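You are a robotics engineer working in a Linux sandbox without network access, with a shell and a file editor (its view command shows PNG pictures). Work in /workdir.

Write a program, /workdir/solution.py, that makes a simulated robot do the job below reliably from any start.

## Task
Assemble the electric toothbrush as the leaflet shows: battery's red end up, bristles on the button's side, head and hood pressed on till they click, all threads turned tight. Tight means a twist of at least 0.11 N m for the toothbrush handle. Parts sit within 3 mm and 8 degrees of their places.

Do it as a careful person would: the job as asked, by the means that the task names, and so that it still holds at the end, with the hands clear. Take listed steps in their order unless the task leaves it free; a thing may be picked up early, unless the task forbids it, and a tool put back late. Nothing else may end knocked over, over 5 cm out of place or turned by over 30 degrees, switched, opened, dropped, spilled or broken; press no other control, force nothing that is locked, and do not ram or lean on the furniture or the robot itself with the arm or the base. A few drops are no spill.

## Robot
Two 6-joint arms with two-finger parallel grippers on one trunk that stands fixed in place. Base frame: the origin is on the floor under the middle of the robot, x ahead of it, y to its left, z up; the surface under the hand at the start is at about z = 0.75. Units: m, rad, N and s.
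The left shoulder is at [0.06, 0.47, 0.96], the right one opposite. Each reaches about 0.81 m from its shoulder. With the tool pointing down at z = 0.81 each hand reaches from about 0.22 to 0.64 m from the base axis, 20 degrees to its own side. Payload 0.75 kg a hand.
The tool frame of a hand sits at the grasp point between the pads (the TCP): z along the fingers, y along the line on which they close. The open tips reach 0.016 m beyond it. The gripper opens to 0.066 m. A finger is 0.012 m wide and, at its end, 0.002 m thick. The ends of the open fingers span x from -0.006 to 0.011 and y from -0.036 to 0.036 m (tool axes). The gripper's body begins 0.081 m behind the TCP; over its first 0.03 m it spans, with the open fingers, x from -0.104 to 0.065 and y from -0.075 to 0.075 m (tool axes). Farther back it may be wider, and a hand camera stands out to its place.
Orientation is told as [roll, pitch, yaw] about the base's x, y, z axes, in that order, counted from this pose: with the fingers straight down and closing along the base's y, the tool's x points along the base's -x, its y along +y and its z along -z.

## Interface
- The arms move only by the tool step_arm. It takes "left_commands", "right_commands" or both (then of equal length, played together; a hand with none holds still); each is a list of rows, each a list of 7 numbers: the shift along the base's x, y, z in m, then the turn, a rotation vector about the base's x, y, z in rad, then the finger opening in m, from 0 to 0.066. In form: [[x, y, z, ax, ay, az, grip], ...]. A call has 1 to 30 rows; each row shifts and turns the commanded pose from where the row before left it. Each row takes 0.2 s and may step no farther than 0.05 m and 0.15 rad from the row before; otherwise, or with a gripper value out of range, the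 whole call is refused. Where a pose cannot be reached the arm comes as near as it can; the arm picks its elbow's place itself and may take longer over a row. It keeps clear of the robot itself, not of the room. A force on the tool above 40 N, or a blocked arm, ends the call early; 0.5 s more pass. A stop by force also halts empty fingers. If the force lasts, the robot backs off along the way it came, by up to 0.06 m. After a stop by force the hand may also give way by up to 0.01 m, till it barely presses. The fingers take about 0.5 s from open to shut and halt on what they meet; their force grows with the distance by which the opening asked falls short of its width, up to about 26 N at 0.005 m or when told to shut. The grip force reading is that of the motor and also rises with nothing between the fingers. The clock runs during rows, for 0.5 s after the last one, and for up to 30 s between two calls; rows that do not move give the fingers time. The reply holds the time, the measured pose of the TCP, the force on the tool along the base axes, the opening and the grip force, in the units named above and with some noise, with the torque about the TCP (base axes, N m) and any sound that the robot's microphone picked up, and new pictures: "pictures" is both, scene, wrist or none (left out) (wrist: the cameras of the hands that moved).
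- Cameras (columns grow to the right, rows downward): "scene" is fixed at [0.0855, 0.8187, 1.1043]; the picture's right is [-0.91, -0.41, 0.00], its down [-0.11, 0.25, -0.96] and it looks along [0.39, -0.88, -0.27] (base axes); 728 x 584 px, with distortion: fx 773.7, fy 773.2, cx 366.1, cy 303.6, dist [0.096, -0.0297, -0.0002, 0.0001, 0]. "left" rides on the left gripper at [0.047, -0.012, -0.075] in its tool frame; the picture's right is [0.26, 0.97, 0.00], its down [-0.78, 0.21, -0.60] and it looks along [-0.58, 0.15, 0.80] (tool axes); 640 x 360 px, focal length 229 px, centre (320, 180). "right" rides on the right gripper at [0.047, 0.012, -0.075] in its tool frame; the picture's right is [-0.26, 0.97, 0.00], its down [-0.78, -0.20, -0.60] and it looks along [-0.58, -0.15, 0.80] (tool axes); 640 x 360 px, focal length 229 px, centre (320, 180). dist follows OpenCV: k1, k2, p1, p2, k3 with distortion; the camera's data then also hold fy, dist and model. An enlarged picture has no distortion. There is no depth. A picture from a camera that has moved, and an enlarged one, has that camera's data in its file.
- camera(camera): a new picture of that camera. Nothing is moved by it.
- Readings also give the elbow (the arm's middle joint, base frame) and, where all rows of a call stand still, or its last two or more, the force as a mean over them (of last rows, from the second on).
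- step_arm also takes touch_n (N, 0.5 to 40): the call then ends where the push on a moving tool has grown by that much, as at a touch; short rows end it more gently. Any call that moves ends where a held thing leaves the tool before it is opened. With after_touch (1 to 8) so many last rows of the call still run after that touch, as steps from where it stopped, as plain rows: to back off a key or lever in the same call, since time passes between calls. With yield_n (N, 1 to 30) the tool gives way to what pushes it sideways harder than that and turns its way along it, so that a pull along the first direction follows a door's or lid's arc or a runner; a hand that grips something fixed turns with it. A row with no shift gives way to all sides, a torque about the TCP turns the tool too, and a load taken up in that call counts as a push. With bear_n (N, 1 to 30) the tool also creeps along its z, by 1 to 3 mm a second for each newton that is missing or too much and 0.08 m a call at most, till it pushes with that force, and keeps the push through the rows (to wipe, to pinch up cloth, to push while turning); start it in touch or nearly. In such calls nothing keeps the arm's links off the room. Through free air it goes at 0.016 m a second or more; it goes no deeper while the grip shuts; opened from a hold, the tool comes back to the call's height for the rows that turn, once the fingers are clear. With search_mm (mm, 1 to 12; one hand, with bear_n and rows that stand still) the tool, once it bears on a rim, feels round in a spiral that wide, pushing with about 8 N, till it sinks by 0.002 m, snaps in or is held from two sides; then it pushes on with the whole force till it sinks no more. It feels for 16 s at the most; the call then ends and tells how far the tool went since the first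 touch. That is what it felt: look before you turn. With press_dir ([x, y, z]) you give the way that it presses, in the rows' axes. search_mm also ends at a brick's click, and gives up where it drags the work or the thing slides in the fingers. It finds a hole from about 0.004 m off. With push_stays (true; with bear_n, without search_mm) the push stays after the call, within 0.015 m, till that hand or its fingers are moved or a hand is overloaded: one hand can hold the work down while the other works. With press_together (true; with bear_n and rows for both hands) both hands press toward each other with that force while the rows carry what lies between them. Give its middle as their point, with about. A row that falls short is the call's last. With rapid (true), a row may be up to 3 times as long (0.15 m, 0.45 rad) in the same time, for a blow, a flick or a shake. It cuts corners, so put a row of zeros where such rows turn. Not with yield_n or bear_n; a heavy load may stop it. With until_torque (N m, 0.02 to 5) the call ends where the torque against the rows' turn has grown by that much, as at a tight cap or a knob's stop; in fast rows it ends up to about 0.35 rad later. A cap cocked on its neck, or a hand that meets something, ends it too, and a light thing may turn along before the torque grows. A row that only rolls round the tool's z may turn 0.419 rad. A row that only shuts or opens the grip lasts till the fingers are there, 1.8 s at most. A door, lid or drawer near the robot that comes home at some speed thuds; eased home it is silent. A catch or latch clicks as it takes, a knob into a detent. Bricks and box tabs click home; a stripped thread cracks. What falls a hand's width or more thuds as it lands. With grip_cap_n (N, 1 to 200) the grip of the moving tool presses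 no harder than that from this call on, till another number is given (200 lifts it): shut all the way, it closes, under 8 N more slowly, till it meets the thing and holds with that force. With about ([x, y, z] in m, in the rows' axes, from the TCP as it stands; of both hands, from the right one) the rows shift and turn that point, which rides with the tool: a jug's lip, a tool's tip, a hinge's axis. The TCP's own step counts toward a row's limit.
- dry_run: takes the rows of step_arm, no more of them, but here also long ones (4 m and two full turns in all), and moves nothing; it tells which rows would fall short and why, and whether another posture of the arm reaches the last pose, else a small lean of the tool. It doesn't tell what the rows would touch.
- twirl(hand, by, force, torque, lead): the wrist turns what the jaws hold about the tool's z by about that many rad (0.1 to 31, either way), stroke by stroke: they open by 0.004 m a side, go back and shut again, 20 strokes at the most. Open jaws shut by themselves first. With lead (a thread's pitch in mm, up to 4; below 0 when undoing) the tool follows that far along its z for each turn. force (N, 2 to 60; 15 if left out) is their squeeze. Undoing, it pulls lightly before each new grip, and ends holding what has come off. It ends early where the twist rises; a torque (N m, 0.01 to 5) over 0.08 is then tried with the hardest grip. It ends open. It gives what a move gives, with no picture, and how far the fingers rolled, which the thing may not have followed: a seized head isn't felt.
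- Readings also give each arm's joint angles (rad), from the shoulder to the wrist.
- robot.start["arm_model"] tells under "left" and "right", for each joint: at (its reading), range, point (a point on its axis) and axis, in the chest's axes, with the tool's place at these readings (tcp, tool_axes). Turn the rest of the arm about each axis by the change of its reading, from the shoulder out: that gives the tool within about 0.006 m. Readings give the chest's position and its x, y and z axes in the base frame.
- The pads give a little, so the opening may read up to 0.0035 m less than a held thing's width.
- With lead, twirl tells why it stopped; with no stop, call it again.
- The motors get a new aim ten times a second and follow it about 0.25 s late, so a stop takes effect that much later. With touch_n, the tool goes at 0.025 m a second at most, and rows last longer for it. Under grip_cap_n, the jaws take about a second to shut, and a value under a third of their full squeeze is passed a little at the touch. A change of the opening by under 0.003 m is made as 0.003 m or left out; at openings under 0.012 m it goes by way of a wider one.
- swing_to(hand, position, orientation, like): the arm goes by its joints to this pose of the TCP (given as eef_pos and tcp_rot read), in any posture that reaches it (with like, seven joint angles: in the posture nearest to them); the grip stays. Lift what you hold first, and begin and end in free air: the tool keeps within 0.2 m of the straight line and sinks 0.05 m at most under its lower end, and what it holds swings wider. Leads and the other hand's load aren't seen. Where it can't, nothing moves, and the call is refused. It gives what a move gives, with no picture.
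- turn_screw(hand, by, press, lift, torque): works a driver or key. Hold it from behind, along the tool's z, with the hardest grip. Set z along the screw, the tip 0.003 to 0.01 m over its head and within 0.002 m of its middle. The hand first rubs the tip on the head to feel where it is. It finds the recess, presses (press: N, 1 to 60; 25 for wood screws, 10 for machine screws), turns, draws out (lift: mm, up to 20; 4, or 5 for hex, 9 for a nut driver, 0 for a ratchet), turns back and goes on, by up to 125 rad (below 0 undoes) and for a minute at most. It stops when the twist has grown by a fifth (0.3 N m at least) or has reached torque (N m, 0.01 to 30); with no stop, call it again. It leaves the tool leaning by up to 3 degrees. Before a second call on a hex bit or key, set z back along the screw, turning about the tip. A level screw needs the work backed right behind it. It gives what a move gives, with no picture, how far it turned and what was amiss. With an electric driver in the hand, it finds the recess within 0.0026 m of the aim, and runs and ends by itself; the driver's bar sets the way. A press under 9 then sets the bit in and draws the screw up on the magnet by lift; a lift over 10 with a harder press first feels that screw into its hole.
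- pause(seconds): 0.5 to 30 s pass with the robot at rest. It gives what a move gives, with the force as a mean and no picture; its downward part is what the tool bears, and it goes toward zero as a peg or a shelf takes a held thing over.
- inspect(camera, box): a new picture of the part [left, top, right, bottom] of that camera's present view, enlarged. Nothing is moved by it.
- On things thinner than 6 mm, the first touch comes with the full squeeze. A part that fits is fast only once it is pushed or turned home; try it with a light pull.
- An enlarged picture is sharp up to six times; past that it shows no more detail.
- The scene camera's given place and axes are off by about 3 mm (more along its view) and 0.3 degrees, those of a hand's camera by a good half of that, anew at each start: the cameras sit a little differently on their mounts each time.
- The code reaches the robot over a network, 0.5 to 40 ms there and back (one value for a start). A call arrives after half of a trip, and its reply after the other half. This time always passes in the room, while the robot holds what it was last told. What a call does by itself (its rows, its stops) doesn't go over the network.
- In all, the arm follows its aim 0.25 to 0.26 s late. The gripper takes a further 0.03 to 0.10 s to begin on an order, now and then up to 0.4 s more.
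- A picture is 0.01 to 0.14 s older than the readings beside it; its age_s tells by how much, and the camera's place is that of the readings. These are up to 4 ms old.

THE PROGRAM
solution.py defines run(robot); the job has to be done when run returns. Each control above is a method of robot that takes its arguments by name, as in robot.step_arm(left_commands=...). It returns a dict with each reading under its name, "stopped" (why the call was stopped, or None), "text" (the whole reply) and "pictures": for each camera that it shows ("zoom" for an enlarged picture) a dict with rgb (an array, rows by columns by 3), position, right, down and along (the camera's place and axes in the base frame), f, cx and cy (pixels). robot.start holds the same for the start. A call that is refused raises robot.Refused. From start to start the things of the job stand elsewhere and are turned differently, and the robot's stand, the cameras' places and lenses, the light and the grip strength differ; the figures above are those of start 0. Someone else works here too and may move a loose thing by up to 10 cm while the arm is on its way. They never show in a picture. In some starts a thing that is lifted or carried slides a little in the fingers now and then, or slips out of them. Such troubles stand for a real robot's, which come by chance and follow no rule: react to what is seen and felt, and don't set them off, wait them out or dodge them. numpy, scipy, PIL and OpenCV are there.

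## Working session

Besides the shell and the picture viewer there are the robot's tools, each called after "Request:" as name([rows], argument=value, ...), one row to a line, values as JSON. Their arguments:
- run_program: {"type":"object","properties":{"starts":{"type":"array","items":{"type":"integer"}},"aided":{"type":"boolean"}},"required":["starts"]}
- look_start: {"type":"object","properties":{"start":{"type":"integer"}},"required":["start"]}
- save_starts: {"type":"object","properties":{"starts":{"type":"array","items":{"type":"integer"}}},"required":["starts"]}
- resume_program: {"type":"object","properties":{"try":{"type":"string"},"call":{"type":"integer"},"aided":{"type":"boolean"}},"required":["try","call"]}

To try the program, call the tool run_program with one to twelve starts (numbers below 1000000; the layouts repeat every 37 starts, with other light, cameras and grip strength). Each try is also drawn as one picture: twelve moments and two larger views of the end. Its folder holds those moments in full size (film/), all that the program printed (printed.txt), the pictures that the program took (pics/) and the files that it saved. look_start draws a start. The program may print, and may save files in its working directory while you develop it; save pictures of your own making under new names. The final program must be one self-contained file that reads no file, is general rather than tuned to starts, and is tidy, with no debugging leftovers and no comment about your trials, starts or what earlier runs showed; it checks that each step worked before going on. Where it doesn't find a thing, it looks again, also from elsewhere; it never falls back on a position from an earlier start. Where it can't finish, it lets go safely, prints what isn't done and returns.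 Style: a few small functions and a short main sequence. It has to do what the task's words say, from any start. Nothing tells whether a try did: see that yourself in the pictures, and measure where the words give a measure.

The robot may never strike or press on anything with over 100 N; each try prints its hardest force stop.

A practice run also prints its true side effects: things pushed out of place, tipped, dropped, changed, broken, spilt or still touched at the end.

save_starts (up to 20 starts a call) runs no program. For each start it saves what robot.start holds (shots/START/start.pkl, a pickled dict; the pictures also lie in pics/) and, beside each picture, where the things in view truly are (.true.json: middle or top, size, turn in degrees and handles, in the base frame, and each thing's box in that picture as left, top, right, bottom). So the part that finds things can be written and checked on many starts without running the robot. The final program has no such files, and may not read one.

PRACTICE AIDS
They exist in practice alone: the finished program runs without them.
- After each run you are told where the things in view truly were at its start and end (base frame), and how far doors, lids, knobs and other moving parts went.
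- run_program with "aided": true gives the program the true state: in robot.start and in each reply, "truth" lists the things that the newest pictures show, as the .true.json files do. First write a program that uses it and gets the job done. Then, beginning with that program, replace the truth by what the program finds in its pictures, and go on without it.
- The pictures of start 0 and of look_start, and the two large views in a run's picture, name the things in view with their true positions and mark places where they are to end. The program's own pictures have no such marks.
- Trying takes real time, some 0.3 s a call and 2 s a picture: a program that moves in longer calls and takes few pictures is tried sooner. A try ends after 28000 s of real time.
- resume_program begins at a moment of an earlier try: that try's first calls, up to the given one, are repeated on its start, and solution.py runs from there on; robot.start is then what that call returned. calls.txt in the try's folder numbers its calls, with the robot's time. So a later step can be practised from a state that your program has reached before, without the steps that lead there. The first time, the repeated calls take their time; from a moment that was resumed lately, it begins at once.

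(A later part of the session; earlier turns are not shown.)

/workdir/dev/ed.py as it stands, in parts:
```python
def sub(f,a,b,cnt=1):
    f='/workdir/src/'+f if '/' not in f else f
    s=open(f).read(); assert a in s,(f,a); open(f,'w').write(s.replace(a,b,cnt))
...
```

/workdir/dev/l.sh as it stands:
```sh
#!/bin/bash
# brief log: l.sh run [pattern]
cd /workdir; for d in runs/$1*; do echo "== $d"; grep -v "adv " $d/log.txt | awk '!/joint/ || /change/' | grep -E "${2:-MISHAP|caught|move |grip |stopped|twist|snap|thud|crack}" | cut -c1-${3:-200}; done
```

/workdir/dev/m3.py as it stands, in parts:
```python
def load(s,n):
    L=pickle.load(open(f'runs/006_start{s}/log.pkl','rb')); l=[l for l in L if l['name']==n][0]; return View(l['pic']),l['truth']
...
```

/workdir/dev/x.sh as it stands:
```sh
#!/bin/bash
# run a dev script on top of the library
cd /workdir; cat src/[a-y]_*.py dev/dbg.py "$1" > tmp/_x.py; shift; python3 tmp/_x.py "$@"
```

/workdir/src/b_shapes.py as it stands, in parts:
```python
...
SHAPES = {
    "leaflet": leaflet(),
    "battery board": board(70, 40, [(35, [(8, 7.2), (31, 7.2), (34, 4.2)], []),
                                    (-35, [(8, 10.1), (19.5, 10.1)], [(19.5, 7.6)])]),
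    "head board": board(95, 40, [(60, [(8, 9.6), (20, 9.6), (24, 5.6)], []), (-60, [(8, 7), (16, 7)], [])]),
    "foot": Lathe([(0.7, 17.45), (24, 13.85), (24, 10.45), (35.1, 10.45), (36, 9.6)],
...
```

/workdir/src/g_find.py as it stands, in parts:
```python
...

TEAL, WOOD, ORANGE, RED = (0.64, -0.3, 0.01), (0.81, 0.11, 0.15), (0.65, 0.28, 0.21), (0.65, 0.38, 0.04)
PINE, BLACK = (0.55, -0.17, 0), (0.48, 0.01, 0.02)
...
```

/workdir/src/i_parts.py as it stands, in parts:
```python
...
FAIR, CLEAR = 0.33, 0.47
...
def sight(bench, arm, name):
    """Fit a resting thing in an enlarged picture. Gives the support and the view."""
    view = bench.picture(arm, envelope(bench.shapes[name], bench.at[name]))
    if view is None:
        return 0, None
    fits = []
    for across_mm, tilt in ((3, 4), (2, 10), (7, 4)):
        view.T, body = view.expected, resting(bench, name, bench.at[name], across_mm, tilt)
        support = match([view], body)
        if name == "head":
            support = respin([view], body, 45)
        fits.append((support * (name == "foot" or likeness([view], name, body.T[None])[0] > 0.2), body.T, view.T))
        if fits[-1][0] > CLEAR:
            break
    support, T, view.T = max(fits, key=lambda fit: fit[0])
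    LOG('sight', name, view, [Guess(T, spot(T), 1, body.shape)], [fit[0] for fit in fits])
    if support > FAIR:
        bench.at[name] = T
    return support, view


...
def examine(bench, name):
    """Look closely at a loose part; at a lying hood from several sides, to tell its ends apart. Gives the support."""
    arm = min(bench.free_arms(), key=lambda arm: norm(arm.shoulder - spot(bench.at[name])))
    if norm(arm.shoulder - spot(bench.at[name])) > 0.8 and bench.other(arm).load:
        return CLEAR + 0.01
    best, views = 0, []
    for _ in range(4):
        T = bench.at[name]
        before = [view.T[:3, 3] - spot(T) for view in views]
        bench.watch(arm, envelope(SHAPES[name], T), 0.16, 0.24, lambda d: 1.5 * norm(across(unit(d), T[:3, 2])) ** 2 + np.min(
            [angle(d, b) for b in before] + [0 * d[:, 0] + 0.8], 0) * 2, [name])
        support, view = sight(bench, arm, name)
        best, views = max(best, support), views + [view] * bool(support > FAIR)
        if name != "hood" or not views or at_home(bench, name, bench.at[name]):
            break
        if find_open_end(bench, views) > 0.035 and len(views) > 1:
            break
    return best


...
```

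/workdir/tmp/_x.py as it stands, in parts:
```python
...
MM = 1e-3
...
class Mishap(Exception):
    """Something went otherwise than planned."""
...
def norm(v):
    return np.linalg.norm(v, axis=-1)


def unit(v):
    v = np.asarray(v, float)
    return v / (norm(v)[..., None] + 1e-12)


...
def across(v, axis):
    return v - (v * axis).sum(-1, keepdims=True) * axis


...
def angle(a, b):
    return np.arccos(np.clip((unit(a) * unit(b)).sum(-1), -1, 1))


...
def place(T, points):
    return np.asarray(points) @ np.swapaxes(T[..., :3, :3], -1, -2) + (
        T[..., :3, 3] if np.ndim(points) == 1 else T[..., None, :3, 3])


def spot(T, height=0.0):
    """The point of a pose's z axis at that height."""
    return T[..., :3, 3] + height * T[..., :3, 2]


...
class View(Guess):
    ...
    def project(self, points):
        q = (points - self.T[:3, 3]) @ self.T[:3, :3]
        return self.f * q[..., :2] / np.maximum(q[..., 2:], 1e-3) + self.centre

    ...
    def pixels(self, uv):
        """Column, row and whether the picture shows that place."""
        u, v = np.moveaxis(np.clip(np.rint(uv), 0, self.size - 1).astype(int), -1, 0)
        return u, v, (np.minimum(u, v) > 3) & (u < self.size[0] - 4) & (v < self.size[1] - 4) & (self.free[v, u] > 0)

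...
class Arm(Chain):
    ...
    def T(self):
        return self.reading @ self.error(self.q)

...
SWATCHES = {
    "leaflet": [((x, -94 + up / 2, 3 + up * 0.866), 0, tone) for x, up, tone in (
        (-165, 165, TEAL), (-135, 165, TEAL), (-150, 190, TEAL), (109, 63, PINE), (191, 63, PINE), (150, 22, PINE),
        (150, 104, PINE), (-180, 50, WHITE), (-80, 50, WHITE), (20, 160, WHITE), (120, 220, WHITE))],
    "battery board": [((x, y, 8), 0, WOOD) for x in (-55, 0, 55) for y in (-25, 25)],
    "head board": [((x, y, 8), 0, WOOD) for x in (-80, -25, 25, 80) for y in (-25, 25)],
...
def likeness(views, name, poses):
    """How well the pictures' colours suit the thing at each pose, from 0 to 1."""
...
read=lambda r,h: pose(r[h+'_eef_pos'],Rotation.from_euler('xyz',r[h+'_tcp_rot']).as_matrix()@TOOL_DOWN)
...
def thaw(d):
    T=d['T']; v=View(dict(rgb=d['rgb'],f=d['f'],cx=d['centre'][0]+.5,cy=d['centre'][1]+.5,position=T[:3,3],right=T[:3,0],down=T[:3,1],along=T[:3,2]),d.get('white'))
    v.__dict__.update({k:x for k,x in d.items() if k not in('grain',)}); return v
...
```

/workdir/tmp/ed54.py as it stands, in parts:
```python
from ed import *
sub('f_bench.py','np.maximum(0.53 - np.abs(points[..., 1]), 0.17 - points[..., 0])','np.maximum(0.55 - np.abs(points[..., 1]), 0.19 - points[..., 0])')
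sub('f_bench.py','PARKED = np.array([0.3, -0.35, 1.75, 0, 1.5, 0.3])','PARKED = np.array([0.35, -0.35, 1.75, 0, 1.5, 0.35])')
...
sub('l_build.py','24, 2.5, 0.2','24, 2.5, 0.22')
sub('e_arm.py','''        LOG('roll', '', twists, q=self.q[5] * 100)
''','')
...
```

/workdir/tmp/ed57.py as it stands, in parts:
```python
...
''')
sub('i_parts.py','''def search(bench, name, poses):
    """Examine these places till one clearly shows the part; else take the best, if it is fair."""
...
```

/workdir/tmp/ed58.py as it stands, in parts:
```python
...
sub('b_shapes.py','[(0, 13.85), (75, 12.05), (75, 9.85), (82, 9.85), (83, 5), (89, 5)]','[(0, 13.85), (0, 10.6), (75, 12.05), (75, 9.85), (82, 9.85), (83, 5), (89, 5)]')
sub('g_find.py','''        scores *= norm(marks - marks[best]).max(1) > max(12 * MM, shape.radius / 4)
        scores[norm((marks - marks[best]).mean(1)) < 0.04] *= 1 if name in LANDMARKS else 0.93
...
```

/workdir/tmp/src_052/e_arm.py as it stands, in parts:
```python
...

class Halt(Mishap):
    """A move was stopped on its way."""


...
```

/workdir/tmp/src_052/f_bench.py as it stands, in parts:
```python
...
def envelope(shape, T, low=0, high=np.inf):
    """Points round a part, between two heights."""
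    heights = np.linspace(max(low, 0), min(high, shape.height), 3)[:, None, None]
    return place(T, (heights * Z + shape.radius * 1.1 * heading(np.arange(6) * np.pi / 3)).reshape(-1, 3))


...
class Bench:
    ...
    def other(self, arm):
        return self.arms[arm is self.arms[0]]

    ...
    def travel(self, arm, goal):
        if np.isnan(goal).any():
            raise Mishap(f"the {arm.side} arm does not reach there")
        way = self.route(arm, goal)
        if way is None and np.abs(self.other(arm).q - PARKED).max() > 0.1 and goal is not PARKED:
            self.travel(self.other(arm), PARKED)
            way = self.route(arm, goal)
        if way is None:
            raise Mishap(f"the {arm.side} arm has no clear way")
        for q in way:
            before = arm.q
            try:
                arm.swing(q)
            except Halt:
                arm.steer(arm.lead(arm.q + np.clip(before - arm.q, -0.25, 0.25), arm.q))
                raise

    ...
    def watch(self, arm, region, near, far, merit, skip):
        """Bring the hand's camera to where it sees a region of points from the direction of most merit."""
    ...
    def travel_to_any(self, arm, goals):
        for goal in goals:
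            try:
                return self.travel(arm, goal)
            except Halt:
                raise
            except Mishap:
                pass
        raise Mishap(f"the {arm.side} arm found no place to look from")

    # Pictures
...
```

View /workdir/tmp/a.png

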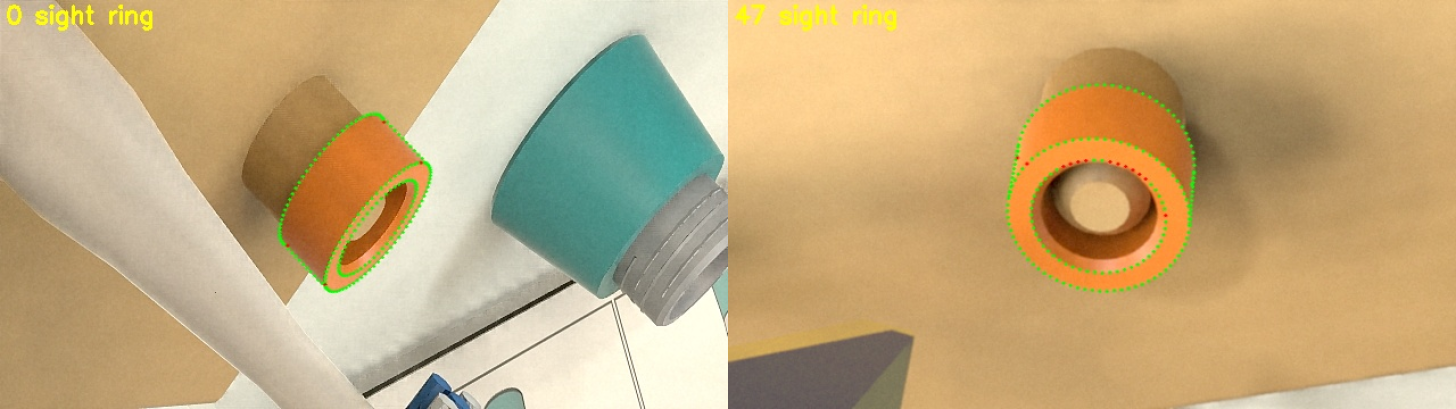

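```bash
cd /workdir && cat > dev/t26.py <<'EOF'
import re
for run in sorted(glob.glob('runs/04[1-9]*')+glob.glob('runs/05*')):
    try: L=open(run+'/log.txt').read()
    except: continue
    for n,name,s in re.findall(r'(\d+) sight (ring|battery|handle|head|hood) (\S+.*)',L):
        if name!=sys.argv[1]: continue
        d,Ts=pickle.load(open(f'{run}/v{int(n):03d}.pkl','rb')); v=thaw(d); T=Ts[0][0]; tones=[]
        for point,radius,tone in SWATCHES[name]:
            p=place(T,np.array(point)*MM); p=p+radius*MM*unit(across(v.T[:3,3]-p,T[:3,2])); u,w,seen=v.pixels(v.project(p)); tones.append(v.tone[w,u].round(2).tolist() if seen else None)
        print(run[5:],n,s,'L=%.2f'%likeness([v],name,T[None])[0],'white',round(v.white),np.array2string(np.array([t for t in tones if t]),precision=2).replace('\n',''))
EOF
bash dev/x.sh dev/t26.py ring; for p in battery handle head hood; do echo $p; bash dev/x.sh dev/t26.py $p | sed 's/.* \(\[[0-9., ]*\]\|0\.[0-9]*\) L=\([0-9.]*\).*/\1:\2/' | tr -d ' ' | tr '\n' ' '; echo; done
```

```text
041_start37 0 0.63 L=0.69 white 155 [[0.63 0.33 0.21] [0.64 0.33 0.2 ]]
041_start37 13 0.62 L=0.69 white 152 [[0.62 0.33 0.21] [0.62 0.32 0.2 ]]
041_start37 31 0.62 L=0.73 white 152 [[0.61 0.31 0.21] [0.61 0.31 0.2 ]]
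041_start37 45 0.61 L=0.65 white 152 [[0.67 0.34 0.21] [0.67 0.33 0.22]]
041_start37 58 0.61 L=0.69 white 152 [[0.64 0.33 0.21] [0.64 0.32 0.2 ]]
041_start37 102 0.57 L=0.72 white 152 [[0.58 0.31 0.23] [0.59 0.3  0.22]]
041_start38 0 0.75 L=0.61 white 151 [[0.51 0.3  0.2 ] [0.5  0.31 0.21]]
041_start38 46 0.63 L=0.66 white 143 [[0.56 0.32 0.24] [0.56 0.31 0.22]]
041_start45 0 0.72 L=0.61 white 137 [[0.58 0.32 0.24] [0.59 0.33 0.24]]
041_start45 49 0.66 L=0.68 white 152 [[0.6  0.3  0.24] [0.61 0.3  0.25]]
041_start47 0 0.18 L=0.36 white 147 [[0.62 0.34 0.2 ] [0.77 0.43 0.3 ]]
041_start47 1 0.19 L=0.35 white 147 [[0.63 0.34 0.19] [0.78 0.43 0.3 ]]
041_start47 2 0.22 L=0.10 white 156 [[0.64 0.12 0.15] [0.66 0.12 0.14]]
041_start47 14 0.7 L=0.18 white 153 [[0.72 0.42 0.26] [0.75 0.41 0.26]]
041_start47 15 0.65 L=0.36 white 153 [[0.68 0.38 0.25] [0.69 0.38 0.24]]
041_start47 61 0.61 L=0.35 white 153 [[0.65 0.37 0.27] [0.65 0.37 0.26]]
041_start48 0 0.73 L=0.72 white 166 [[0.66 0.3  0.18] [0.68 0.3  0.18]]
041_start48 17 0.72 L=0.73 white 167 [[0.7  0.31 0.2 ] [0.71 0.31 0.2 ]]
041_start48 32 0.75 L=0.75 white 167 [[0.68 0.3  0.2 ] [0.69 0.31 0.2 ]]
041_start49 0 0.69 L=0.74 white 173 [[0.6  0.28 0.19] [0.6  0.28 0.19]]
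041_start49 13 0.72 L=0.77 white 172 [[0.61 0.29 0.2 ] [0.61 0.29 0.19]]
041_start49 26 0.75 L=0.75 white 173 [[0.63 0.31 0.21] [0.64 0.31 0.21]]
042_start48 0 0.74 L=0.73 white 166 [[0.66 0.3  0.19] [0.67 0.29 0.18]]
042_start48 47 0.71 L=0.69 white 171 [[0.65 0.3  0.24] [0.66 0.31 0.24]]
042_start49 0 0.71 L=0.72 white 176 [[0.58 0.28 0.19] [0.57 0.28 0.18]]
042_start49 47 0.74 L=0.76 white 177 [[0.59 0.29 0.2 ] [0.6  0.29 0.19]]
042_start49 59 0.67 L=0.50 white 177 [[0.63 0.32 0.27] [0.63 0.32 0.27]]
042_start75 0 0.72 L=0.60 white 136 [[0.54 0.33 0.23] [0.56 0.33 0.22]]
042_start75 13 0.73 L=0.53 white 136 [[0.59 0.35 0.24] [0.59 0.35 0.23]]
042_start75 55 0.26 L=0.27 white 136 [[0.68 0.15 0.17] [0.69 0.16 0.17]]
042_start75 56 0.7 L=0.50 white 136 [[0.57 0.34 0.25] [0.57 0.34 0.25]]
042_start75 108 0.26 L=0.34 white 136 [[0.68 0.36 0.26] [0.71 0.38 0.28]]
042_start75 109 0.73 L=0.46 white 134 [[0.54 0.34 0.26] [0.56 0.34 0.25]]
042_start75 119 0.69 L=0.41 white 132 [[0.57 0.34 0.27] [0.57 0.34 0.27]]
042_start82 0 0.15 L=0.36 white 149 [[0.57 0.15 0.14] [0.76 0.32 0.17]]
042_start82 1 0.11 L=0.46 white 149 [[0.49 0.22 0.13] [0.71 0.31 0.19]]
042_start82 2 0.29 L=0.14 white 133 [[0.61 0.13 0.15] [0.61 0.13 0.15]]
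042_start82 3 0.1 L=0.15 white 133 [[0.5  0.14 0.16] [0.51 0.15 0.16]]
042_start82 17 0.14 L=0.18 white 148 [[0.5  0.35 0.15] [0.8  0.09 0.11]]
042_start82 18 0.15 L=0.03 white 148 [[0.82 0.09 0.11] [0.8  0.1  0.11]]
042_start82 19 0.27 L=0.15 white 131 [[0.65 0.13 0.15] [0.66 0.13 0.16]]
042_start82 33 0.13 L=0.33 white 150 [[0.58 0.1  0.12] [0.7  0.33 0.23]]
042_start82 34 0.16 L=0.40 white 150 [[0.64 0.09 0.12] [0.62 0.3  0.2 ]]
042_start82 35 0.26 L=0.16 white 130 [[0.6  0.13 0.16] [0.6  0.14 0.15]]
042_start82 36 0.1 L=0.09 white 130 [[0.82 0.12 0.15] [0.86 0.13 0.17]]
042_start82 72 0.2 L=0.25 white 153 [[0.83 0.09 0.1 ] [0.55 0.24 0.16]]
042_start82 73 0.15 L=0.12 white 153 [[0.85 0.1  0.12] [0.59 0.18 0.13]]
042_start82 74 0.28 L=0.14 white 130 [[0.61 0.13 0.15] [0.62 0.13 0.15]]
042_start82 85 0.18 L=0.32 white 144 [[0.61 0.13 0.12] [0.76 0.34 0.23]]
042_start82 86 0.18 L=0.36 white 144 [[0.67 0.07 0.07] [0.56 0.26 0.2 ]]
042_start82 87 0.15 L=0.14 white 132 [[0.58 0.13 0.16] [0.59 0.13 0.15]]
046_start76 0 [0.69] L=0.62 white 153 [[0.66 0.33 0.18] [0.67 0.32 0.17]]
046_start76 1 [0.72] L=0.65 white 155 [[0.65 0.33 0.19] [0.66 0.33 0.18]]
046_start77 0 [0.62] L=0.69 white 170 [[0.65 0.32 0.19] [0.64 0.32 0.18]]
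046_start77 1 [0.62] L=0.72 white 172 [[0.62 0.32 0.21] [0.64 0.31 0.19]]
046_start80 0 [0.66] L=0.20 white 128 [[0.59 0.38 0.29] [0.59 0.38 0.3 ]]
046_start80 1 [0.67] L=0.20 white 128 [[0.63 0.38 0.29] [0.63 0.39 0.29]]
049_start113 0 [0.69] L=0.68 white 133 [[0.6  0.32 0.18] [0.61 0.31 0.19]]
049_start113 45 [0.72] L=0.69 white 132 [[0.61 0.32 0.2 ] [0.61 0.32 0.19]]
049_start113 79 [0.69] L=0.70 white 134 [[0.58 0.31 0.19] [0.58 0.31 0.19]]
049_start113 113 [0.74] L=0.69 white 137 [[0.59 0.32 0.2 ] [0.6  0.33 0.2 ]]
049_start113 147 [0.7] L=0.69 white 134 [[0.58 0.3  0.19] [0.58 0.31 0.18]]
049_start114 0 [0.66] L=0.61 white 136 [[0.67 0.34 0.24] [0.67 0.33 0.23]]
049_start114 46 [0.59] L=0.56 white 136 [[0.59 0.31 0.27] [0.6  0.32 0.25]]
049_start117 0 [0.7] L=0.29 white 119 [[0.64 0.38 0.28] [0.64 0.38 0.27]]
049_start117 32 [0.66] L=0.29 white 114 [[0.59 0.36 0.28] [0.59 0.36 0.29]]
049_start117 38 [0.71] L=0.20 white 114 [[0.64 0.38 0.29] [0.64 0.39 0.29]]
049_start117 44 [0.7] L=0.37 white 124 [[0.61 0.35 0.27] [0.62 0.36 0.27]]
049_start117 50 [0.68] L=0.44 white 123 [[0.59 0.35 0.26] [0.6  0.36 0.25]]
049_start152 0 [0.68] L=0.36 white 189 [[0.65 0.39 0.25] [0.65 0.38 0.24]]
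049_start152 9 [0.69] L=0.62 white 186 [[0.63 0.33 0.19] [0.64 0.35 0.2 ]]
049_start152 73 [0.68] L=0.45 white 186 [[0.63 0.36 0.24] [0.63 0.37 0.24]]
049_start152 89 [0.06, 0.06, 0.57] L=0.33 white 154 [[0.64 0.35 0.27]]
050_start113 9 [0.69] L=0.70 white 136 [[0.62 0.32 0.19] [0.61 0.32 0.19]]
052_start117 0 [0.69] L=0.30 white 120 [[0.64 0.37 0.28] [0.64 0.38 0.27]]
052_start117 47 [0.0, 0.0, 0.0] L=0.17 white 118 [[0.64 0.37 0.31] [0.66 0.39 0.31]]
052_start117 48 [0.7] L=0.36 white 124 [[0.63 0.36 0.27] [0.61 0.37 0.27]]
052_start117 54 [0.6] L=0.26 white 119 [[0.6  0.36 0.29] [0.61 0.36 0.3 ]]
052_start118 0 [0.66] L=0.65 white 136 [[0.68 0.33 0.22] [0.69 0.34 0.22]]
052_start118 39 [0.64] L=0.44 white 140 [[0.64 0.33 0.27] [0.63 0.33 0.28]]
052_start120 0 [0.72] L=0.68 white 146 [[0.55 0.3  0.19] [0.57 0.3  0.19]]
052_start120 46 [0.65] L=0.44 white 136 [[0.64 0.35 0.26] [0.65 0.35 0.27]]
052_start120 76 [0.0, 0.0, 0.0] L=0.16 white 135 [[0.61 0.19 0.1 ] [0.61 0.22 0.1 ]]
052_start152 0 [0.7] L=0.34 white 178 [[0.67 0.38 0.24] [0.67 0.39 0.25]]
052_start152 24 [0.71] L=0.54 white 179 [[0.61 0.35 0.22] [0.63 0.37 0.22]]
052_start152 25 [0.69] L=0.29 white 181 [[0.7  0.39 0.26] [0.7  0.4  0.24]]
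battery
0.57:0.53 0.58:0.62 0.57:0.45 0.52:0.61 0.58:0.76 0.58:0.57 0.56:0.73 0.5:0.56 0.62:0.68 0.51:0.55 0.59:0.72 0.53:0.57 0.61:0.57 0.63:0.49 0.63:0.54 0.54:0.53 0.49:0.65 0.43:0.76 0.61:0.64 0.65:0.60 0.54:0.46 0.57:0.72 0.59:0.61 0.56:0.60 0.6:0.71 0.6:0.72 0.61:0.75 0.54:0.73 0.6:0.63 0.65:0.67 0.56:0.76 0.63:0.50 0.65:0.52 0.64:0.50 0.62:0.32 0.67:0.81 0.57:0.54 0.65:0.47 0.69:0.56 0.69:0.44 0.58:0.39 0.63:0.60 0.54:0.62 [0.63]:0.72 [0.61]:0.68 [0.58]:0.64 [0.58]:0.59 [0.53]:0.55 [0.41,0.41,0.41]:0.49 [0.59]:0.73 [0.47]:0.70 [0.56]:0.76 [0.52]:0.55 [0.42,0.43,0.42]:0.49 [0.63]:0.78 [0.55]:0.56 [0.57]:0.82 [0.59]:0.41 [0.58]:0.70 [0.6]:0.75 
handle
0.59:0.75 0.63:0.74 0.52:0.76 0.57:0.77 0.53:0.75 0.54:0.74 0.63:0.71 0.63:0.72 0.63:0.72 0.61:0.73 0.59:0.77 0.56:0.75 0.58:0.75 0.6:0.59 0.6:0.53 0.59:0.52 0.58:0.81 0.62:0.81 0.57:0.84 0.61:0.59 0.61:0.62 0.64:0.82 0.61:0.72 0.69:0.77 0.66:0.70 0.63:0.73 0.66:0.76 0.66:0.80 0.6:0.69 0.03:0.05 0.11:0.74 0.09:0.72 0.12:0.66 0.09:0.80 0.2:0.64 0.15:0.54 0.18:0.35 0.13:0.73 0.11:0.48 0.09:0.74 0.11:0.66 0.1:0.54 0.3:0.76 0.09:0.47 0.1:0.83 0.11:0.53 [0.47,0.47,0.47]:0.53 [0.29,0.28,0.28]:0.83 [0.58]:0.80 [0.52]:0.76 [0.54]:0.79 [0.61]:0.67 [0.62]:0.61 [0.15,0.15,0.15]:0.66 [0.16,0.16,0.16]:0.69 [0.57]:0.74 [0.56]:0.77 [0.6]:0.67 [0.6]:0.74 [0.71]:0.85 [0.65]:0.81 [0.67]:0.82 [0.62]:0.82 [0.26,0.12,0.12]:0.75 [0.28,0.13,0.13]:0.74 
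head
0.62:0.56 0.64:0.50 0.59:0.57 0.63:0.59 0.63:0.57 0.68:0.34 0.62:0.63 0.64:0.66 0.65:0.70 0.62:0.69 0.6:0.72 0.59:0.69 0.57:0.66 0.37:0.64 0.57:0.67 0.59:0.76 0.65:0.54 0.66:0.56 0.65:0.51 0.65:0.64 0.66:0.72 0.66:0.67 0.65:0.53 0.66:0.36 0.63:0.64 0.67:0.69 0.69:0.60 0.52:0.54 0.2:0.65 0.28:0.42 0.68:0.50 0.09:0.59 0.2:0.54 0.71:0.53 0.35:0.49 0.66:0.53 0.54:0.49 0.49:0.39 0.3:0.61 0.61:0.53 0.48:0.51 0.42:0.39 0.47:0.56 0.43:0.60 [0.17,0.17,0.16]:0.37 [0.66]:0.22 [0.63]:0.69 [0.63]:0.71 [0.69]:0.69 [0.65]:0.69 [0.66]:0.72 [0.63]:0.57 [0.6]:0.55 [0.63]:0.60 [0.64]:0.58 [0.66]:0.59 [0.63]:0.62 [0.66]:0.61 [0.59]:0.63 [0.62]:0.58 [0.58]:0.57 [0.65]:0.60 [0.65]:0.62 [0.62]:0.61 [0.54]:0.50 [0.62]:0.68 [0.65]:0.56 [0.54]:0.47 [0.54]:0.64 [0.59]:0.47 [0.6]:0.54 
hood
0.52:0.45 0.42:0.65 0.34:0.52 0.46:0.72 0.57:0.57 0.27:0.50 0.39:0.48 0.47:0.51 0.58:0.44 0.51:0.70 0.48:0.62 0.44:0.64 0.65:0.83 0.52:0.70 0.49:0.78 0.53:0.79 0.56:0.77 0.48:0.79 0.58:0.78 0.62:0.69 0.57:0.78 0.56:0.67 0.59:0.78 0.55:0.44 0.65:0.74 0.6:0.64 0.63:0.69 0.62:0.69 0.55:0.61 0.58:0.75 0.52:0.67 0.59:0.62 0.54:0.58 0.52:0.66 0.49:0.71 0.53:0.67 0.57:0.68 0.53:0.66 0.59:0.69 0.55:0.68 0.57:0.65 0.62:0.66 0.61:0.76 0.56:0.79 0.62:0.78 0.54:0.80 0.51:0.80 0.64:0.80 0.54:0.67 0.64:0.69 0.58:0.66 0.57:0.78 0.63:0.81 0.59:0.78 0.64:0.80 0.04:0.33 0.65:0.81 0.65:0.82 0.53:0.70 0.61:0.73 0.6:0.62 0.59:0.69 0.65:0.77 0.59:0.75 0.65:0.71 0.64:0.76 0.57:0.57 0.62:0.76 0.64:0.71 0.67:0.69 0.66:0.67 0.65:0.68 0.65:0.71 0.66:0.70 0.7:0.39 0.72:0.55 0.39:0.74 0.52:0.73 0.38:0.74 0.49:0.74 0.44:0.73 0.51:0.63 0.47:0.30 0.46:0.63 0.51:0.69 0.57:0.64 0.36:0.66 0.6:0.72 [0.56]:0.83 [0.56]:0.64 [0.58]:0.84 [0.61]:0.82 [0.59]:0.84 [0.63]:0.83 [0.57]:0.83 [0.64]:0.83 [0.56]:0.84 [0.54]:0.84 [0.59]:0.81 [0.51]:0.80 [0.64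]:0.57 [0.73]:0.55 [0.64]:0.78 [0.68]:0.61 [0.73]:0.65 [0.69]:0.60 [0.57]:0.64 [0.69]:0.54 [0.73]:0.74 [0.71]:0.68 [0.58]:0.70 [0.68]:0.66 [0.67]:0.75 [0.52]:0.80 [0.72]:0.78 [0.72]:0.83 [0.72]:0.74 [0.71]:0.83 [0.74]:0.81 [0.54]:0.84 [0.59]:0.84 [0.68]:0.62 [0.72]:0.70 [0.66]:0.61 [0.71]:0.74 [0.71]:0.68 [0.51]:0.62 [0.6]:0.66 [0.64]:0.78 [0.71]:0.84 [0.66]:0.79 [0.67]:0.75 [0.63]:0.80 [0.73]:0.75 [0.29,0.27,0.42]:0.30 [0.39,0.41,0.39]:0.26 [0.3,0.29,0.3]:0.63 [0.28,0.28,0.27]:0.64 [0.15,0.15,0.27]:0.54 
```

```bash
cd /workdir && cat > tmp/ed59.py <<'EOF'
from ed import *
sub('g_find.py','(0.65, 0.28, 0.21)','(0.64, 0.32, 0.23)')
sub('i_parts.py','''        fits.append((support * (name == "foot" or likeness([view], name, body.T[None])[0] > 0.2), body.T, view.T))
''','''        colour = 1 if name == "foot" else likeness([view], name, body.T[None])[0]
        fits.append((support * min(0.5 + 1.25 * colour, 1), body.T, view.T))
''')
sub('i_parts.py','''    if norm(arm.shoulder - spot(bench.at[name])) > 0.8 and bench.other(arm).load:
        return CLEAR + 0.01
''','')
sub('i_parts.py','''        bench.watch(arm, envelope(SHAPES[name], T), 0.16, 0.24, lambda d: 1.5 * norm(across(unit(d), T[:3, 2])) ** 2 + np.min(
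            [angle(d, b) for b in before] + [0 * d[:, 0] + 0.8], 0) * 2, [name])
''','''        try:
            bench.watch(arm, envelope(SHAPES[name], T), 0.16, 0.24, lambda d: 1.5 * norm(across(unit(d), T[:3, 2])) ** 2
                        + 2 * np.min([angle(d, b) for b in before] + [0 * d[:, 0] + 0.8], 0), [name])
        except NoWay:
            return best or FAIR + 0.01
''')
sub('e_arm.py','''class Halt(Mishap):''','''class NoWay(Mishap):
    """An arm cannot get to a place."""


class Halt(Mishap):''')
sub('f_bench.py','raise Mishap(f"the {arm.side} arm does not reach there")','raise NoWay(f"the {arm.side} arm does not reach there")')
sub('f_bench.py','raise Mishap(f"the {arm.side} arm has no clear way")','raise NoWay(f"the {arm.side} arm has no clear way")')
sub('f_bench.py','''            try:
                return self.travel(arm, goal)
            except Halt:
                raise
            except Mishap:
                pass
        raise Mishap(f"the''','''            with contextlib.suppress(NoWay, Refusal):
                return self.travel(arm, goal)
        raise NoWay(f"the''')
EOF
PYTHONPATH=dev python3 tmp/ed59.py; grep -o "TRUTH.*" runs/052_start120/log.txt | sed 's/foot.*hood/hood/' ; grep "move " runs/052_start120/log.txt; bash dev/b.sh dev/f1.py
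```

```text
TRUTH finding the parts hood[297,-107,770]y43t90
TRUTH standing the hood[297,-107,770]y43t90
TRUTH putting the battery in hood[297,-107,770]y43t90
TRUTH putting the handle on hood[297,-107,770]y43t90
TRUTH screwing the handle down hood[297,-107,770]y43t90
TRUTH tightening the handle hood[297,-107,770]y43t90
TRUTH mishap hood[295,-106,770]y161t90
TRUTH mishap hood[295,-106,770]y161t90
TRUTH mishap hood[295,-106,770]y161t90
```

Request:
run_program(starts=[124,125,126,127], aided=true)

```text
start 124: the program ran to its end; ended at 723 s after 651 calls; force stops 0; side effects: none; picture: runs/053_start124/film.png
truly, at the start (base frame, m): toothbrush foot middle [0.377, 0.05, 0.768], turned -69.0 degrees; toothbrush battery middle [0.347, 0.276, 0.783], turned 86.0 degrees; colour ring middle [0.373, -0.081, 0.77], turned -91.0 degrees; toothbrush handle middle [0.371, 0.219, 0.771], turned -41.0 degrees; brush head middle [0.371, -0.141, 0.79], turned -91.0 degrees; toothbrush hood middle [0.356, -0.228, 0.77], turned 38.0 degrees; brush head board middle [0.372, -0.141, 0.762], turned -91.0 degrees; battery board middle [0.367, 0.226, 0.767], turned -108.0 degrees; toothbrush leaflet middle [0.553, -0.057, 0.883], turned -92.0 degrees
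truly, at the end (base frame, m): toothbrush foot middle [0.38, 0.054, 0.768], turned 152.0 degrees; colour ring middle [0.38, 0.054, 0.861], turned -75.0 degrees; toothbrush handle middle [0.38, 0.054, 0.828], turned -27.0 degrees; brush head middle [0.38, 0.053, 0.897], turned -28.0 degrees; toothbrush hood middle [0.38, 0.054, 0.892], turned -109.0 degrees; battery board middle [0.367, 0.226, 0.767], turned -108.0 degrees; brush head board middle [0.371, -0.138, 0.762], turned -91.0 degrees
truly, parts that move: right desk drawer slides from 0 (shut) to 350 (open) mm: 0 at the start, 0 to 0 on the way, 0 at the end
0@0 1@63 2@64 3@121 4@208 5@285 6@357 7@424 8@543 DONE

start 125: the program ran to its end; ended at 1270 s after 1000 calls; force stops 0; side effects: tb hood is still touched; picture: runs/053_start125/film.png
truly, at the start (base frame, m): toothbrush foot middle [0.405, 0.171, 0.768], turned -82.0 degrees; toothbrush battery middle [0.402, 0.329, 0.757], turned -99.0 degrees; colour ring middle [0.339, 0.091, 0.77], turned -81.0 degrees; toothbrush handle middle [0.457, 0.385, 0.763], turned 176.0 degrees; brush head middle [0.348, 0.032, 0.79], turned -81.0 degrees; toothbrush hood middle [0.438, -0.043, 0.762], turned 153.0 degrees; brush head board middle [0.348, 0.032, 0.762], turned -81.0 degrees; battery board middle [0.337, 0.338, 0.767], turned -98.0 degrees; toothbrush leaflet middle [0.565, 0.19, 0.883], turned -90.0 degrees; crumpled tissue middle [0.622, 0.519, 0.757], its own corners [[0.555, 0.532, 0.76], [0.608, 0.455, 0.758], [0.688, 0.499, 0.756], [0.653, 0.586, 0.755]], 74% lying open; hand soap pump middle [0.726, 0.014, 0.937], slid to -0.0 (shut 0.0, open 0.013); hand soap bottle collar middle [0.734, 0.007, 0.836],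 turned -132.0 degrees; hand soap bottle middle [0.734, 0.007, 0.828], turned -132.0 degrees; round cap middle [0.733, 0.101, 0.829], turned -82.0 degrees
truly, at the end (base frame, m): toothbrush foot middle [0.4, 0.167, 0.768], turned -4.0 degrees; colour ring middle [0.4, 0.167, 0.861], turned -173.0 degrees; toothbrush handle middle [0.4, 0.167, 0.828], turned -127.0 degrees; brush head middle [0.4, 0.167, 0.897], turned -126.0 degrees; toothbrush hood middle [0.401, 0.167, 0.915], turned -115.0 degrees; brush head board middle [0.347, 0.035, 0.762], turned -81.0 degrees; toothbrush leaflet middle [0.566, 0.19, 0.883], turned -90.0 degrees; battery board middle [0.336, 0.339, 0.767], turned -98.0 degrees; hand soap pump middle [0.726, 0.014, 0.937], slid to -0.0 (shut 0.0, open 0.013); hand soap bottle collar middle [0.734, 0.007, 0.836], turned -132.0 degrees; hand soap bottle middle [0.734, 0.007, 0.828], turned -132.0 degrees; crumpled tissue middle [0.622, 0.519, 0.757], its own corners [[0.555, 0.532, 0.76], [0.608, 0.455, 0.758], [0.688, 0.499, 0.756], [0.653, 0.586, 0.755]], 74% lying open
truly, parts that move: hand soap pump slides from 0 (shut) to 13 (open) mm: -0 at the start, -0 to -0 on the way, -0 at the end; laptop lid turns from 0 (shut) to 135 (open) degrees: -0 at the start, -0 to -0 on the way, -0 at the end; right desk drawer slides from 0 (shut) to 350 (open) mm: 0 at the start, 0 to 0 on the way, 0 at the end
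0@0 1@75 2@76 Mishap: the battery cannot be brought to the toothbrush
Mishap: the battery cannot be brought to the toothbrush
3@513 4@587 5@666 6@739 7@821 8@923 EXC Stop('too many calls') [('shift', 790), ('follow', 765), ('_act2', 2318), ('act', 716), ('g', 2269)]

start 126: the program ran to its end; ended at 733 s after 658 calls; force stops 0; side effects: none; picture: runs/053_start126/film.png
truly, at the start (base frame, m): toothbrush foot middle [0.435, 0.048, 0.768], turned -85.0 degrees; toothbrush battery middle [0.467, 0.122, 0.775], turned 140.0 degrees; colour ring middle [0.431, -0.054, 0.77], turned -84.0 degrees; toothbrush handle middle [0.286, 0.186, 0.763], turned -161.0 degrees; brush head middle [0.437, -0.114, 0.79], turned -84.0 degrees; toothbrush hood middle [0.412, -0.151, 0.77], turned 16.0 degrees; brush head board middle [0.438, -0.114, 0.762], turned -84.0 degrees; battery board middle [0.431, 0.216, 0.767], turned -88.0 degrees; toothbrush leaflet middle [0.608, 0.07, 0.883], turned -91.0 degrees; right desk drawer middle [0.44, 0.047, 0.649], slid to 0.0 (shut 0.0, open 0.35)
truly, at the end (base frame, m): toothbrush foot middle [0.442, 0.042, 0.768], turned -111.0 degrees; colour ring middle [0.442, 0.042, 0.861], turned 81.0 degrees; toothbrush handle middle [0.442, 0.042, 0.828], turned -39.0 degrees; brush head middle [0.442, 0.041, 0.897], turned -39.0 degrees; toothbrush hood middle [0.442, 0.042, 0.892], turned -147.0 degrees; battery board middle [0.431, 0.216, 0.767], turned -88.0 degrees
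truly, parts that move: right desk drawer slides from 0 (shut) to 350 (open) mm: 0 at the start, 0 to 0 on the way, 0 at the end; hand soap pump slides from 0 (shut) to 13 (open) mm: -0 at the start, -0 to -0 on the way, -0 at the end
0@0 1@55 2@56 3@127 4@207 5@283 6@359 7@425 8@547 DONE

start 127: the program ran to its end; ended at 1105 s after 895 calls; force stops 0; side effects: none; picture: runs/053_start127/film.png
truly, at the start (base frame, m): toothbrush foot middle [0.484, -0.018, 0.768], turned -65.0 degrees; toothbrush battery middle [0.421, 0.225, 0.757], turned -99.0 degrees; colour ring middle [0.471, -0.127, 0.77], turned -90.0 degrees; toothbrush handle middle [0.49, 0.17, 0.771], turned -171.0 degrees; brush head middle [0.469, -0.187, 0.79], turned -90.0 degrees; toothbrush hood middle [0.434, -0.18, 0.77], turned -54.0 degrees; brush head board middle [0.47, -0.187, 0.762], turned -90.0 degrees; battery board middle [0.478, 0.165, 0.767], turned -99.0 degrees; toothbrush leaflet middle [0.662, -0.044, 0.883], turned -89.0 degrees
truly, at the end (base frame, m): toothbrush foot middle [0.438, 0.054, 0.768], turned 135.0 degrees; colour ring middle [0.438, 0.054, 0.861], turned 30.0 degrees; toothbrush handle middle [0.438, 0.054, 0.828], turned -23.0 degrees; brush head middle [0.437, 0.053, 0.897], turned -22.0 degrees; toothbrush hood middle [0.438, 0.054, 0.892], turned 146.0 degrees; brush head board middle [0.469, -0.189, 0.762], turned -90.0 degrees; battery board middle [0.478, 0.165, 0.767], turned -99.0 degrees
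truly, parts that move: right desk drawer slides from 0 (shut) to 350 (open) mm: 0 at the start, 0 to 0 on the way, 0 at the end; laptop lid turns from 0 (shut) to 135 (open) degrees: -0 at the start, -0 to -0 on the way, -0 at the end; left desk drawer slides from 0 (shut) to 350 (open) mm: 0 at the start, 0 to 0 on the way, 0 at the end; hand soap pump slides from 0 (shut) to 13 (open) mm: -0 at the start, -0 to -0 on the way, -0 at the end
0@0 1@62 2@102 3@180 4@255 5@335 6@409 Mishap: the ring is not to be found
Mishap: the ring cannot be brought to the toothbrush
7@690 8@786 DONE
```

```bash
cd /workdir; bash dev/l.sh 053 "MISHAP|caught|move |grip |stopped|thud|crack|misfit|refused|site|TRUTH mishap" 230 | grep -v footgrip
```

```text
== runs/053_start124
- site  here=[0.38,0.06,0.75] cost=0.01 best=[0.38,0.06,0.75] there=0.01
- grip battery cost=1.1 tilt=-0.0 left=1.0 take=0.01
- grip handle cost=1.5 tilt=70.0 left=1.0 take=0.13
- grip ring cost=1.3 tilt=20.0 left=1.0 take=0.16
- grip head cost=1.2 tilt=20.0 left=0.0 take=0.0
- grip hood cost=1.8 tilt=80.0 left=0.0 take=0.25
- refused right q=[0.9,0.4,1.9,-0.1,0.5,-1.0] to=[1.1,0.3,1.8,0.3,-0.4,-0.2]
== runs/053_start125
- site  here=[0.4,0.17,0.75] cost=0.58 best=[0.31,0.18,0.75] there=0.37
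- grip battery cost=99.0 tilt=-125.0 left=1.0 take=99.0
- move handle to=[428.0,254.1,763.9] axis=[-0.87,-0.5,0.0] tilt=62.0 left=1.0
- grip battery cost=99.0 tilt=-125.0 left=1.0 take=99.0
- move handle to=[395.1,217.7,763.9] axis=[-1.0,0.0,0.0] tilt=90.0 left=1.0
- grip battery cost=99.0 tilt=-125.0 left=1.0 take=99.0
- move handle to=[395.1,217.7,763.9] axis=[-1.0,0.0,0.0] tilt=90.0 left=1.0
- grip battery cost=99.0 tilt=-125.0 left=1.0 take=99.0
   MISHAP @195 Mishap('the battery cannot be brought to the toothbrush') fit_part:2121 fetch:2088 plan_grip:1750
   TRUTH mishap foot[405,171,768]y-82t0 battery[402,329,757]y-99t90 ring[339,91,770]y-81t0 handle[343,227,763]y-155t92 head[348,32,790]y-81t0 hood[438,-43,762]y153t90
- site  here=[0.41,0.17,0.75] cost=0.81 best=[0.43,0.09,0.75] there=0.51
- grip battery cost=99.0 tilt=-125.0 left=1.0 take=0.37
- move battery to=[428.3,318.2,757.1] axis=[-0.5,-0.87,0.0] tilt=90.0 left=1.0
- grip battery cost=99.0 tilt=-125.0 left=1.0 take=99.0
- move handle to=[382.2,223.5,763.9] axis=[-0.87,-0.5,0.0] tilt=80.0 left=1.0
- grip battery cost=99.0 tilt=-125.0 left=1.0 take=99.0
- move handle to=[382.2,223.5,763.9] axis=[-0.87,-0.5,0.0] tilt=70.0 left=1.0
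- grip battery cost=99.0 tilt=-125.0 left=1.0 take=99.0
   MISHAP @383 Mishap('the battery cannot be brought to the toothbrush') fit_part:2121 fetch:2088 plan_grip:1750
   TRUTH mishap foot[405,171,768]y-82t0 battery[417,301,757]y150t90 ring[339,91,770]y-81t0 handle[337,200,763]y127t92 head[348,32,790]y-81t0 hood[438,-43,762]y153t90
- site  here=[0.41,0.17,0.75] cost=0.72 best=[0.42,0.08,0.75] there=0.51
- grip battery cost=2.0 tilt=62.0 left=1.0 take=0.5
- refused left q=[0.7,0.3,2.1,-0.3,0.6,-0.8] to=[0.7,-0.3,2.6,0.3,-0.3,-0.3]
- grip handle cost=1.7 tilt=70.0 left=1.0 take=0.19
- refused left q=[0.9,0.4,2.0,-0.5,0.8,-1.3] to=[0.7,0.2,2.4,-0.3,-0.3,-0.4]
- grip ring cost=1.5 tilt=-0.0 left=1.0 take=0.08
- grip head cost=1.0 tilt=20.0 left=1.0 take=0.0
- grip hood cost=2.8 tilt=90.0 left=1.0 take=0.1
- refused left q=[0.8,0.4,1.6,-0.3,0.3,-0.5] to=[0.5,-0.2,2.3,-0.8,-0.8,0.6]
== runs/053_start126
- site  here=[0.44,0.05,0.75] cost=0.83 best=[0.41,0.06,0.75] there=0.05
- grip battery cost=0.82 tilt=20.0 left=1.0 take=0.0
- grip handle cost=2.5 tilt=70.0 left=1.0 take=0.03
- refused left q=[0.7,0.4,2.1,0.6,0.4,1.4] to=[0.9,0.3,2.0,0.1,-0.5,-0.1]
- grip ring cost=1.6 tilt=20.0 left=1.0 take=0.1
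- grip head cost=1.3 tilt=20.0 left=0.0 take=0.01
- caught head at=158.7 amiss=[1.9,0.7]
- grip hood cost=1.7 tilt=90.0 left=0.0 take=0.09
- refused right q=[0.8,0.5,1.7,-0.0,0.3,1.4] to=[0.9,0.3,2.0,0.1,-0.7,0.0]
== runs/053_start127
- site  here=[0.49,-0.02,0.75] cost=inf best=[0.44,0.05,0.75] there=1.3
- move foot to=[443.1,48.0,750.0] axis=[0.0,0.0,1.0] tilt=20.0 left=0.0
- grip battery cost=2.9 tilt=70.0 left=1.0 take=0.27
- refused left q=[0.8,0.4,2.0,-0.6,0.6,-2.1] to=[0.9,0.4,2.0,0.1,-0.5,-0.1]
- grip handle cost=1.5 tilt=70.0 left=1.0 take=0.07
- refused left q=[0.7,0.6,1.6,-0.2,0.5,-1.4] to=[0.9,0.4,2.0,0.1,-0.5,-0.1]
   MISHAP @409 Mishap('the ring is not to be found') fit_part:2121 fetch:2088 plan_grip:1743
   TRUTH mishap foot[435,55,768]y115t0 battery[435,55,781]y-90t0 ring[471,-127,770]y-90t0 handle[435,55,828]y-43t0 head[469,-187,790]y-90t0 hood[434,-180,770]y-54t90
- grip ring cost=99.0 tilt=-125.0 left=1.0 take=99.0
- move hood to=[515.6,-52.9,762.0] axis=[-1.0,0.0,0.0] tilt=55.0 left=0.0
- refused right q=[0.5,-0.0,2.5,-0.6,-0.3,2.6] to=[0.8,0.6,1.6,-0.6,0.5,-0.5]
- grip ring cost=99.0 tilt=-125.0 left=1.0 take=99.0
- move hood to=[515.6,-52.9,762.0] axis=[-1.0,0.0,0.0] tilt=62.0 left=0.0
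- grip ring cost=99.0 tilt=-125.0 left=1.0 take=99.0
- move hood to=[515.6,-52.9,762.0] axis=[-1.0,0.0,0.0] tilt=80.0 left=0.0
- grip ring cost=99.0 tilt=-125.0 left=1.0 take=99.0
   MISHAP @577 Mishap('the ring cannot be brought to the toothbrush') fit_part:2121 fetch:2088 plan_grip:1750
   TRUTH mishap foot[435,55,768]y115t0 ring[471,-127,770]y-91t0 handle[435,55,828]y-43t0 head[470,-187,790]y-91t0 hood[473,-52,762]y-90t90
- grip ring cost=1.7 tilt=35.0 left=0.0 take=0.08
- grip head cost=1.6 tilt=35.0 left=0.0 take=0.0
- grip hood cost=2.3 tilt=80.0 left=0.0 take=0.18
- refused right q=[0.8,0.7,1.2,-0.1,0.7,-1.4] to=[0.9,0.4,1.7,-0.4,-0.3,0.4]
```

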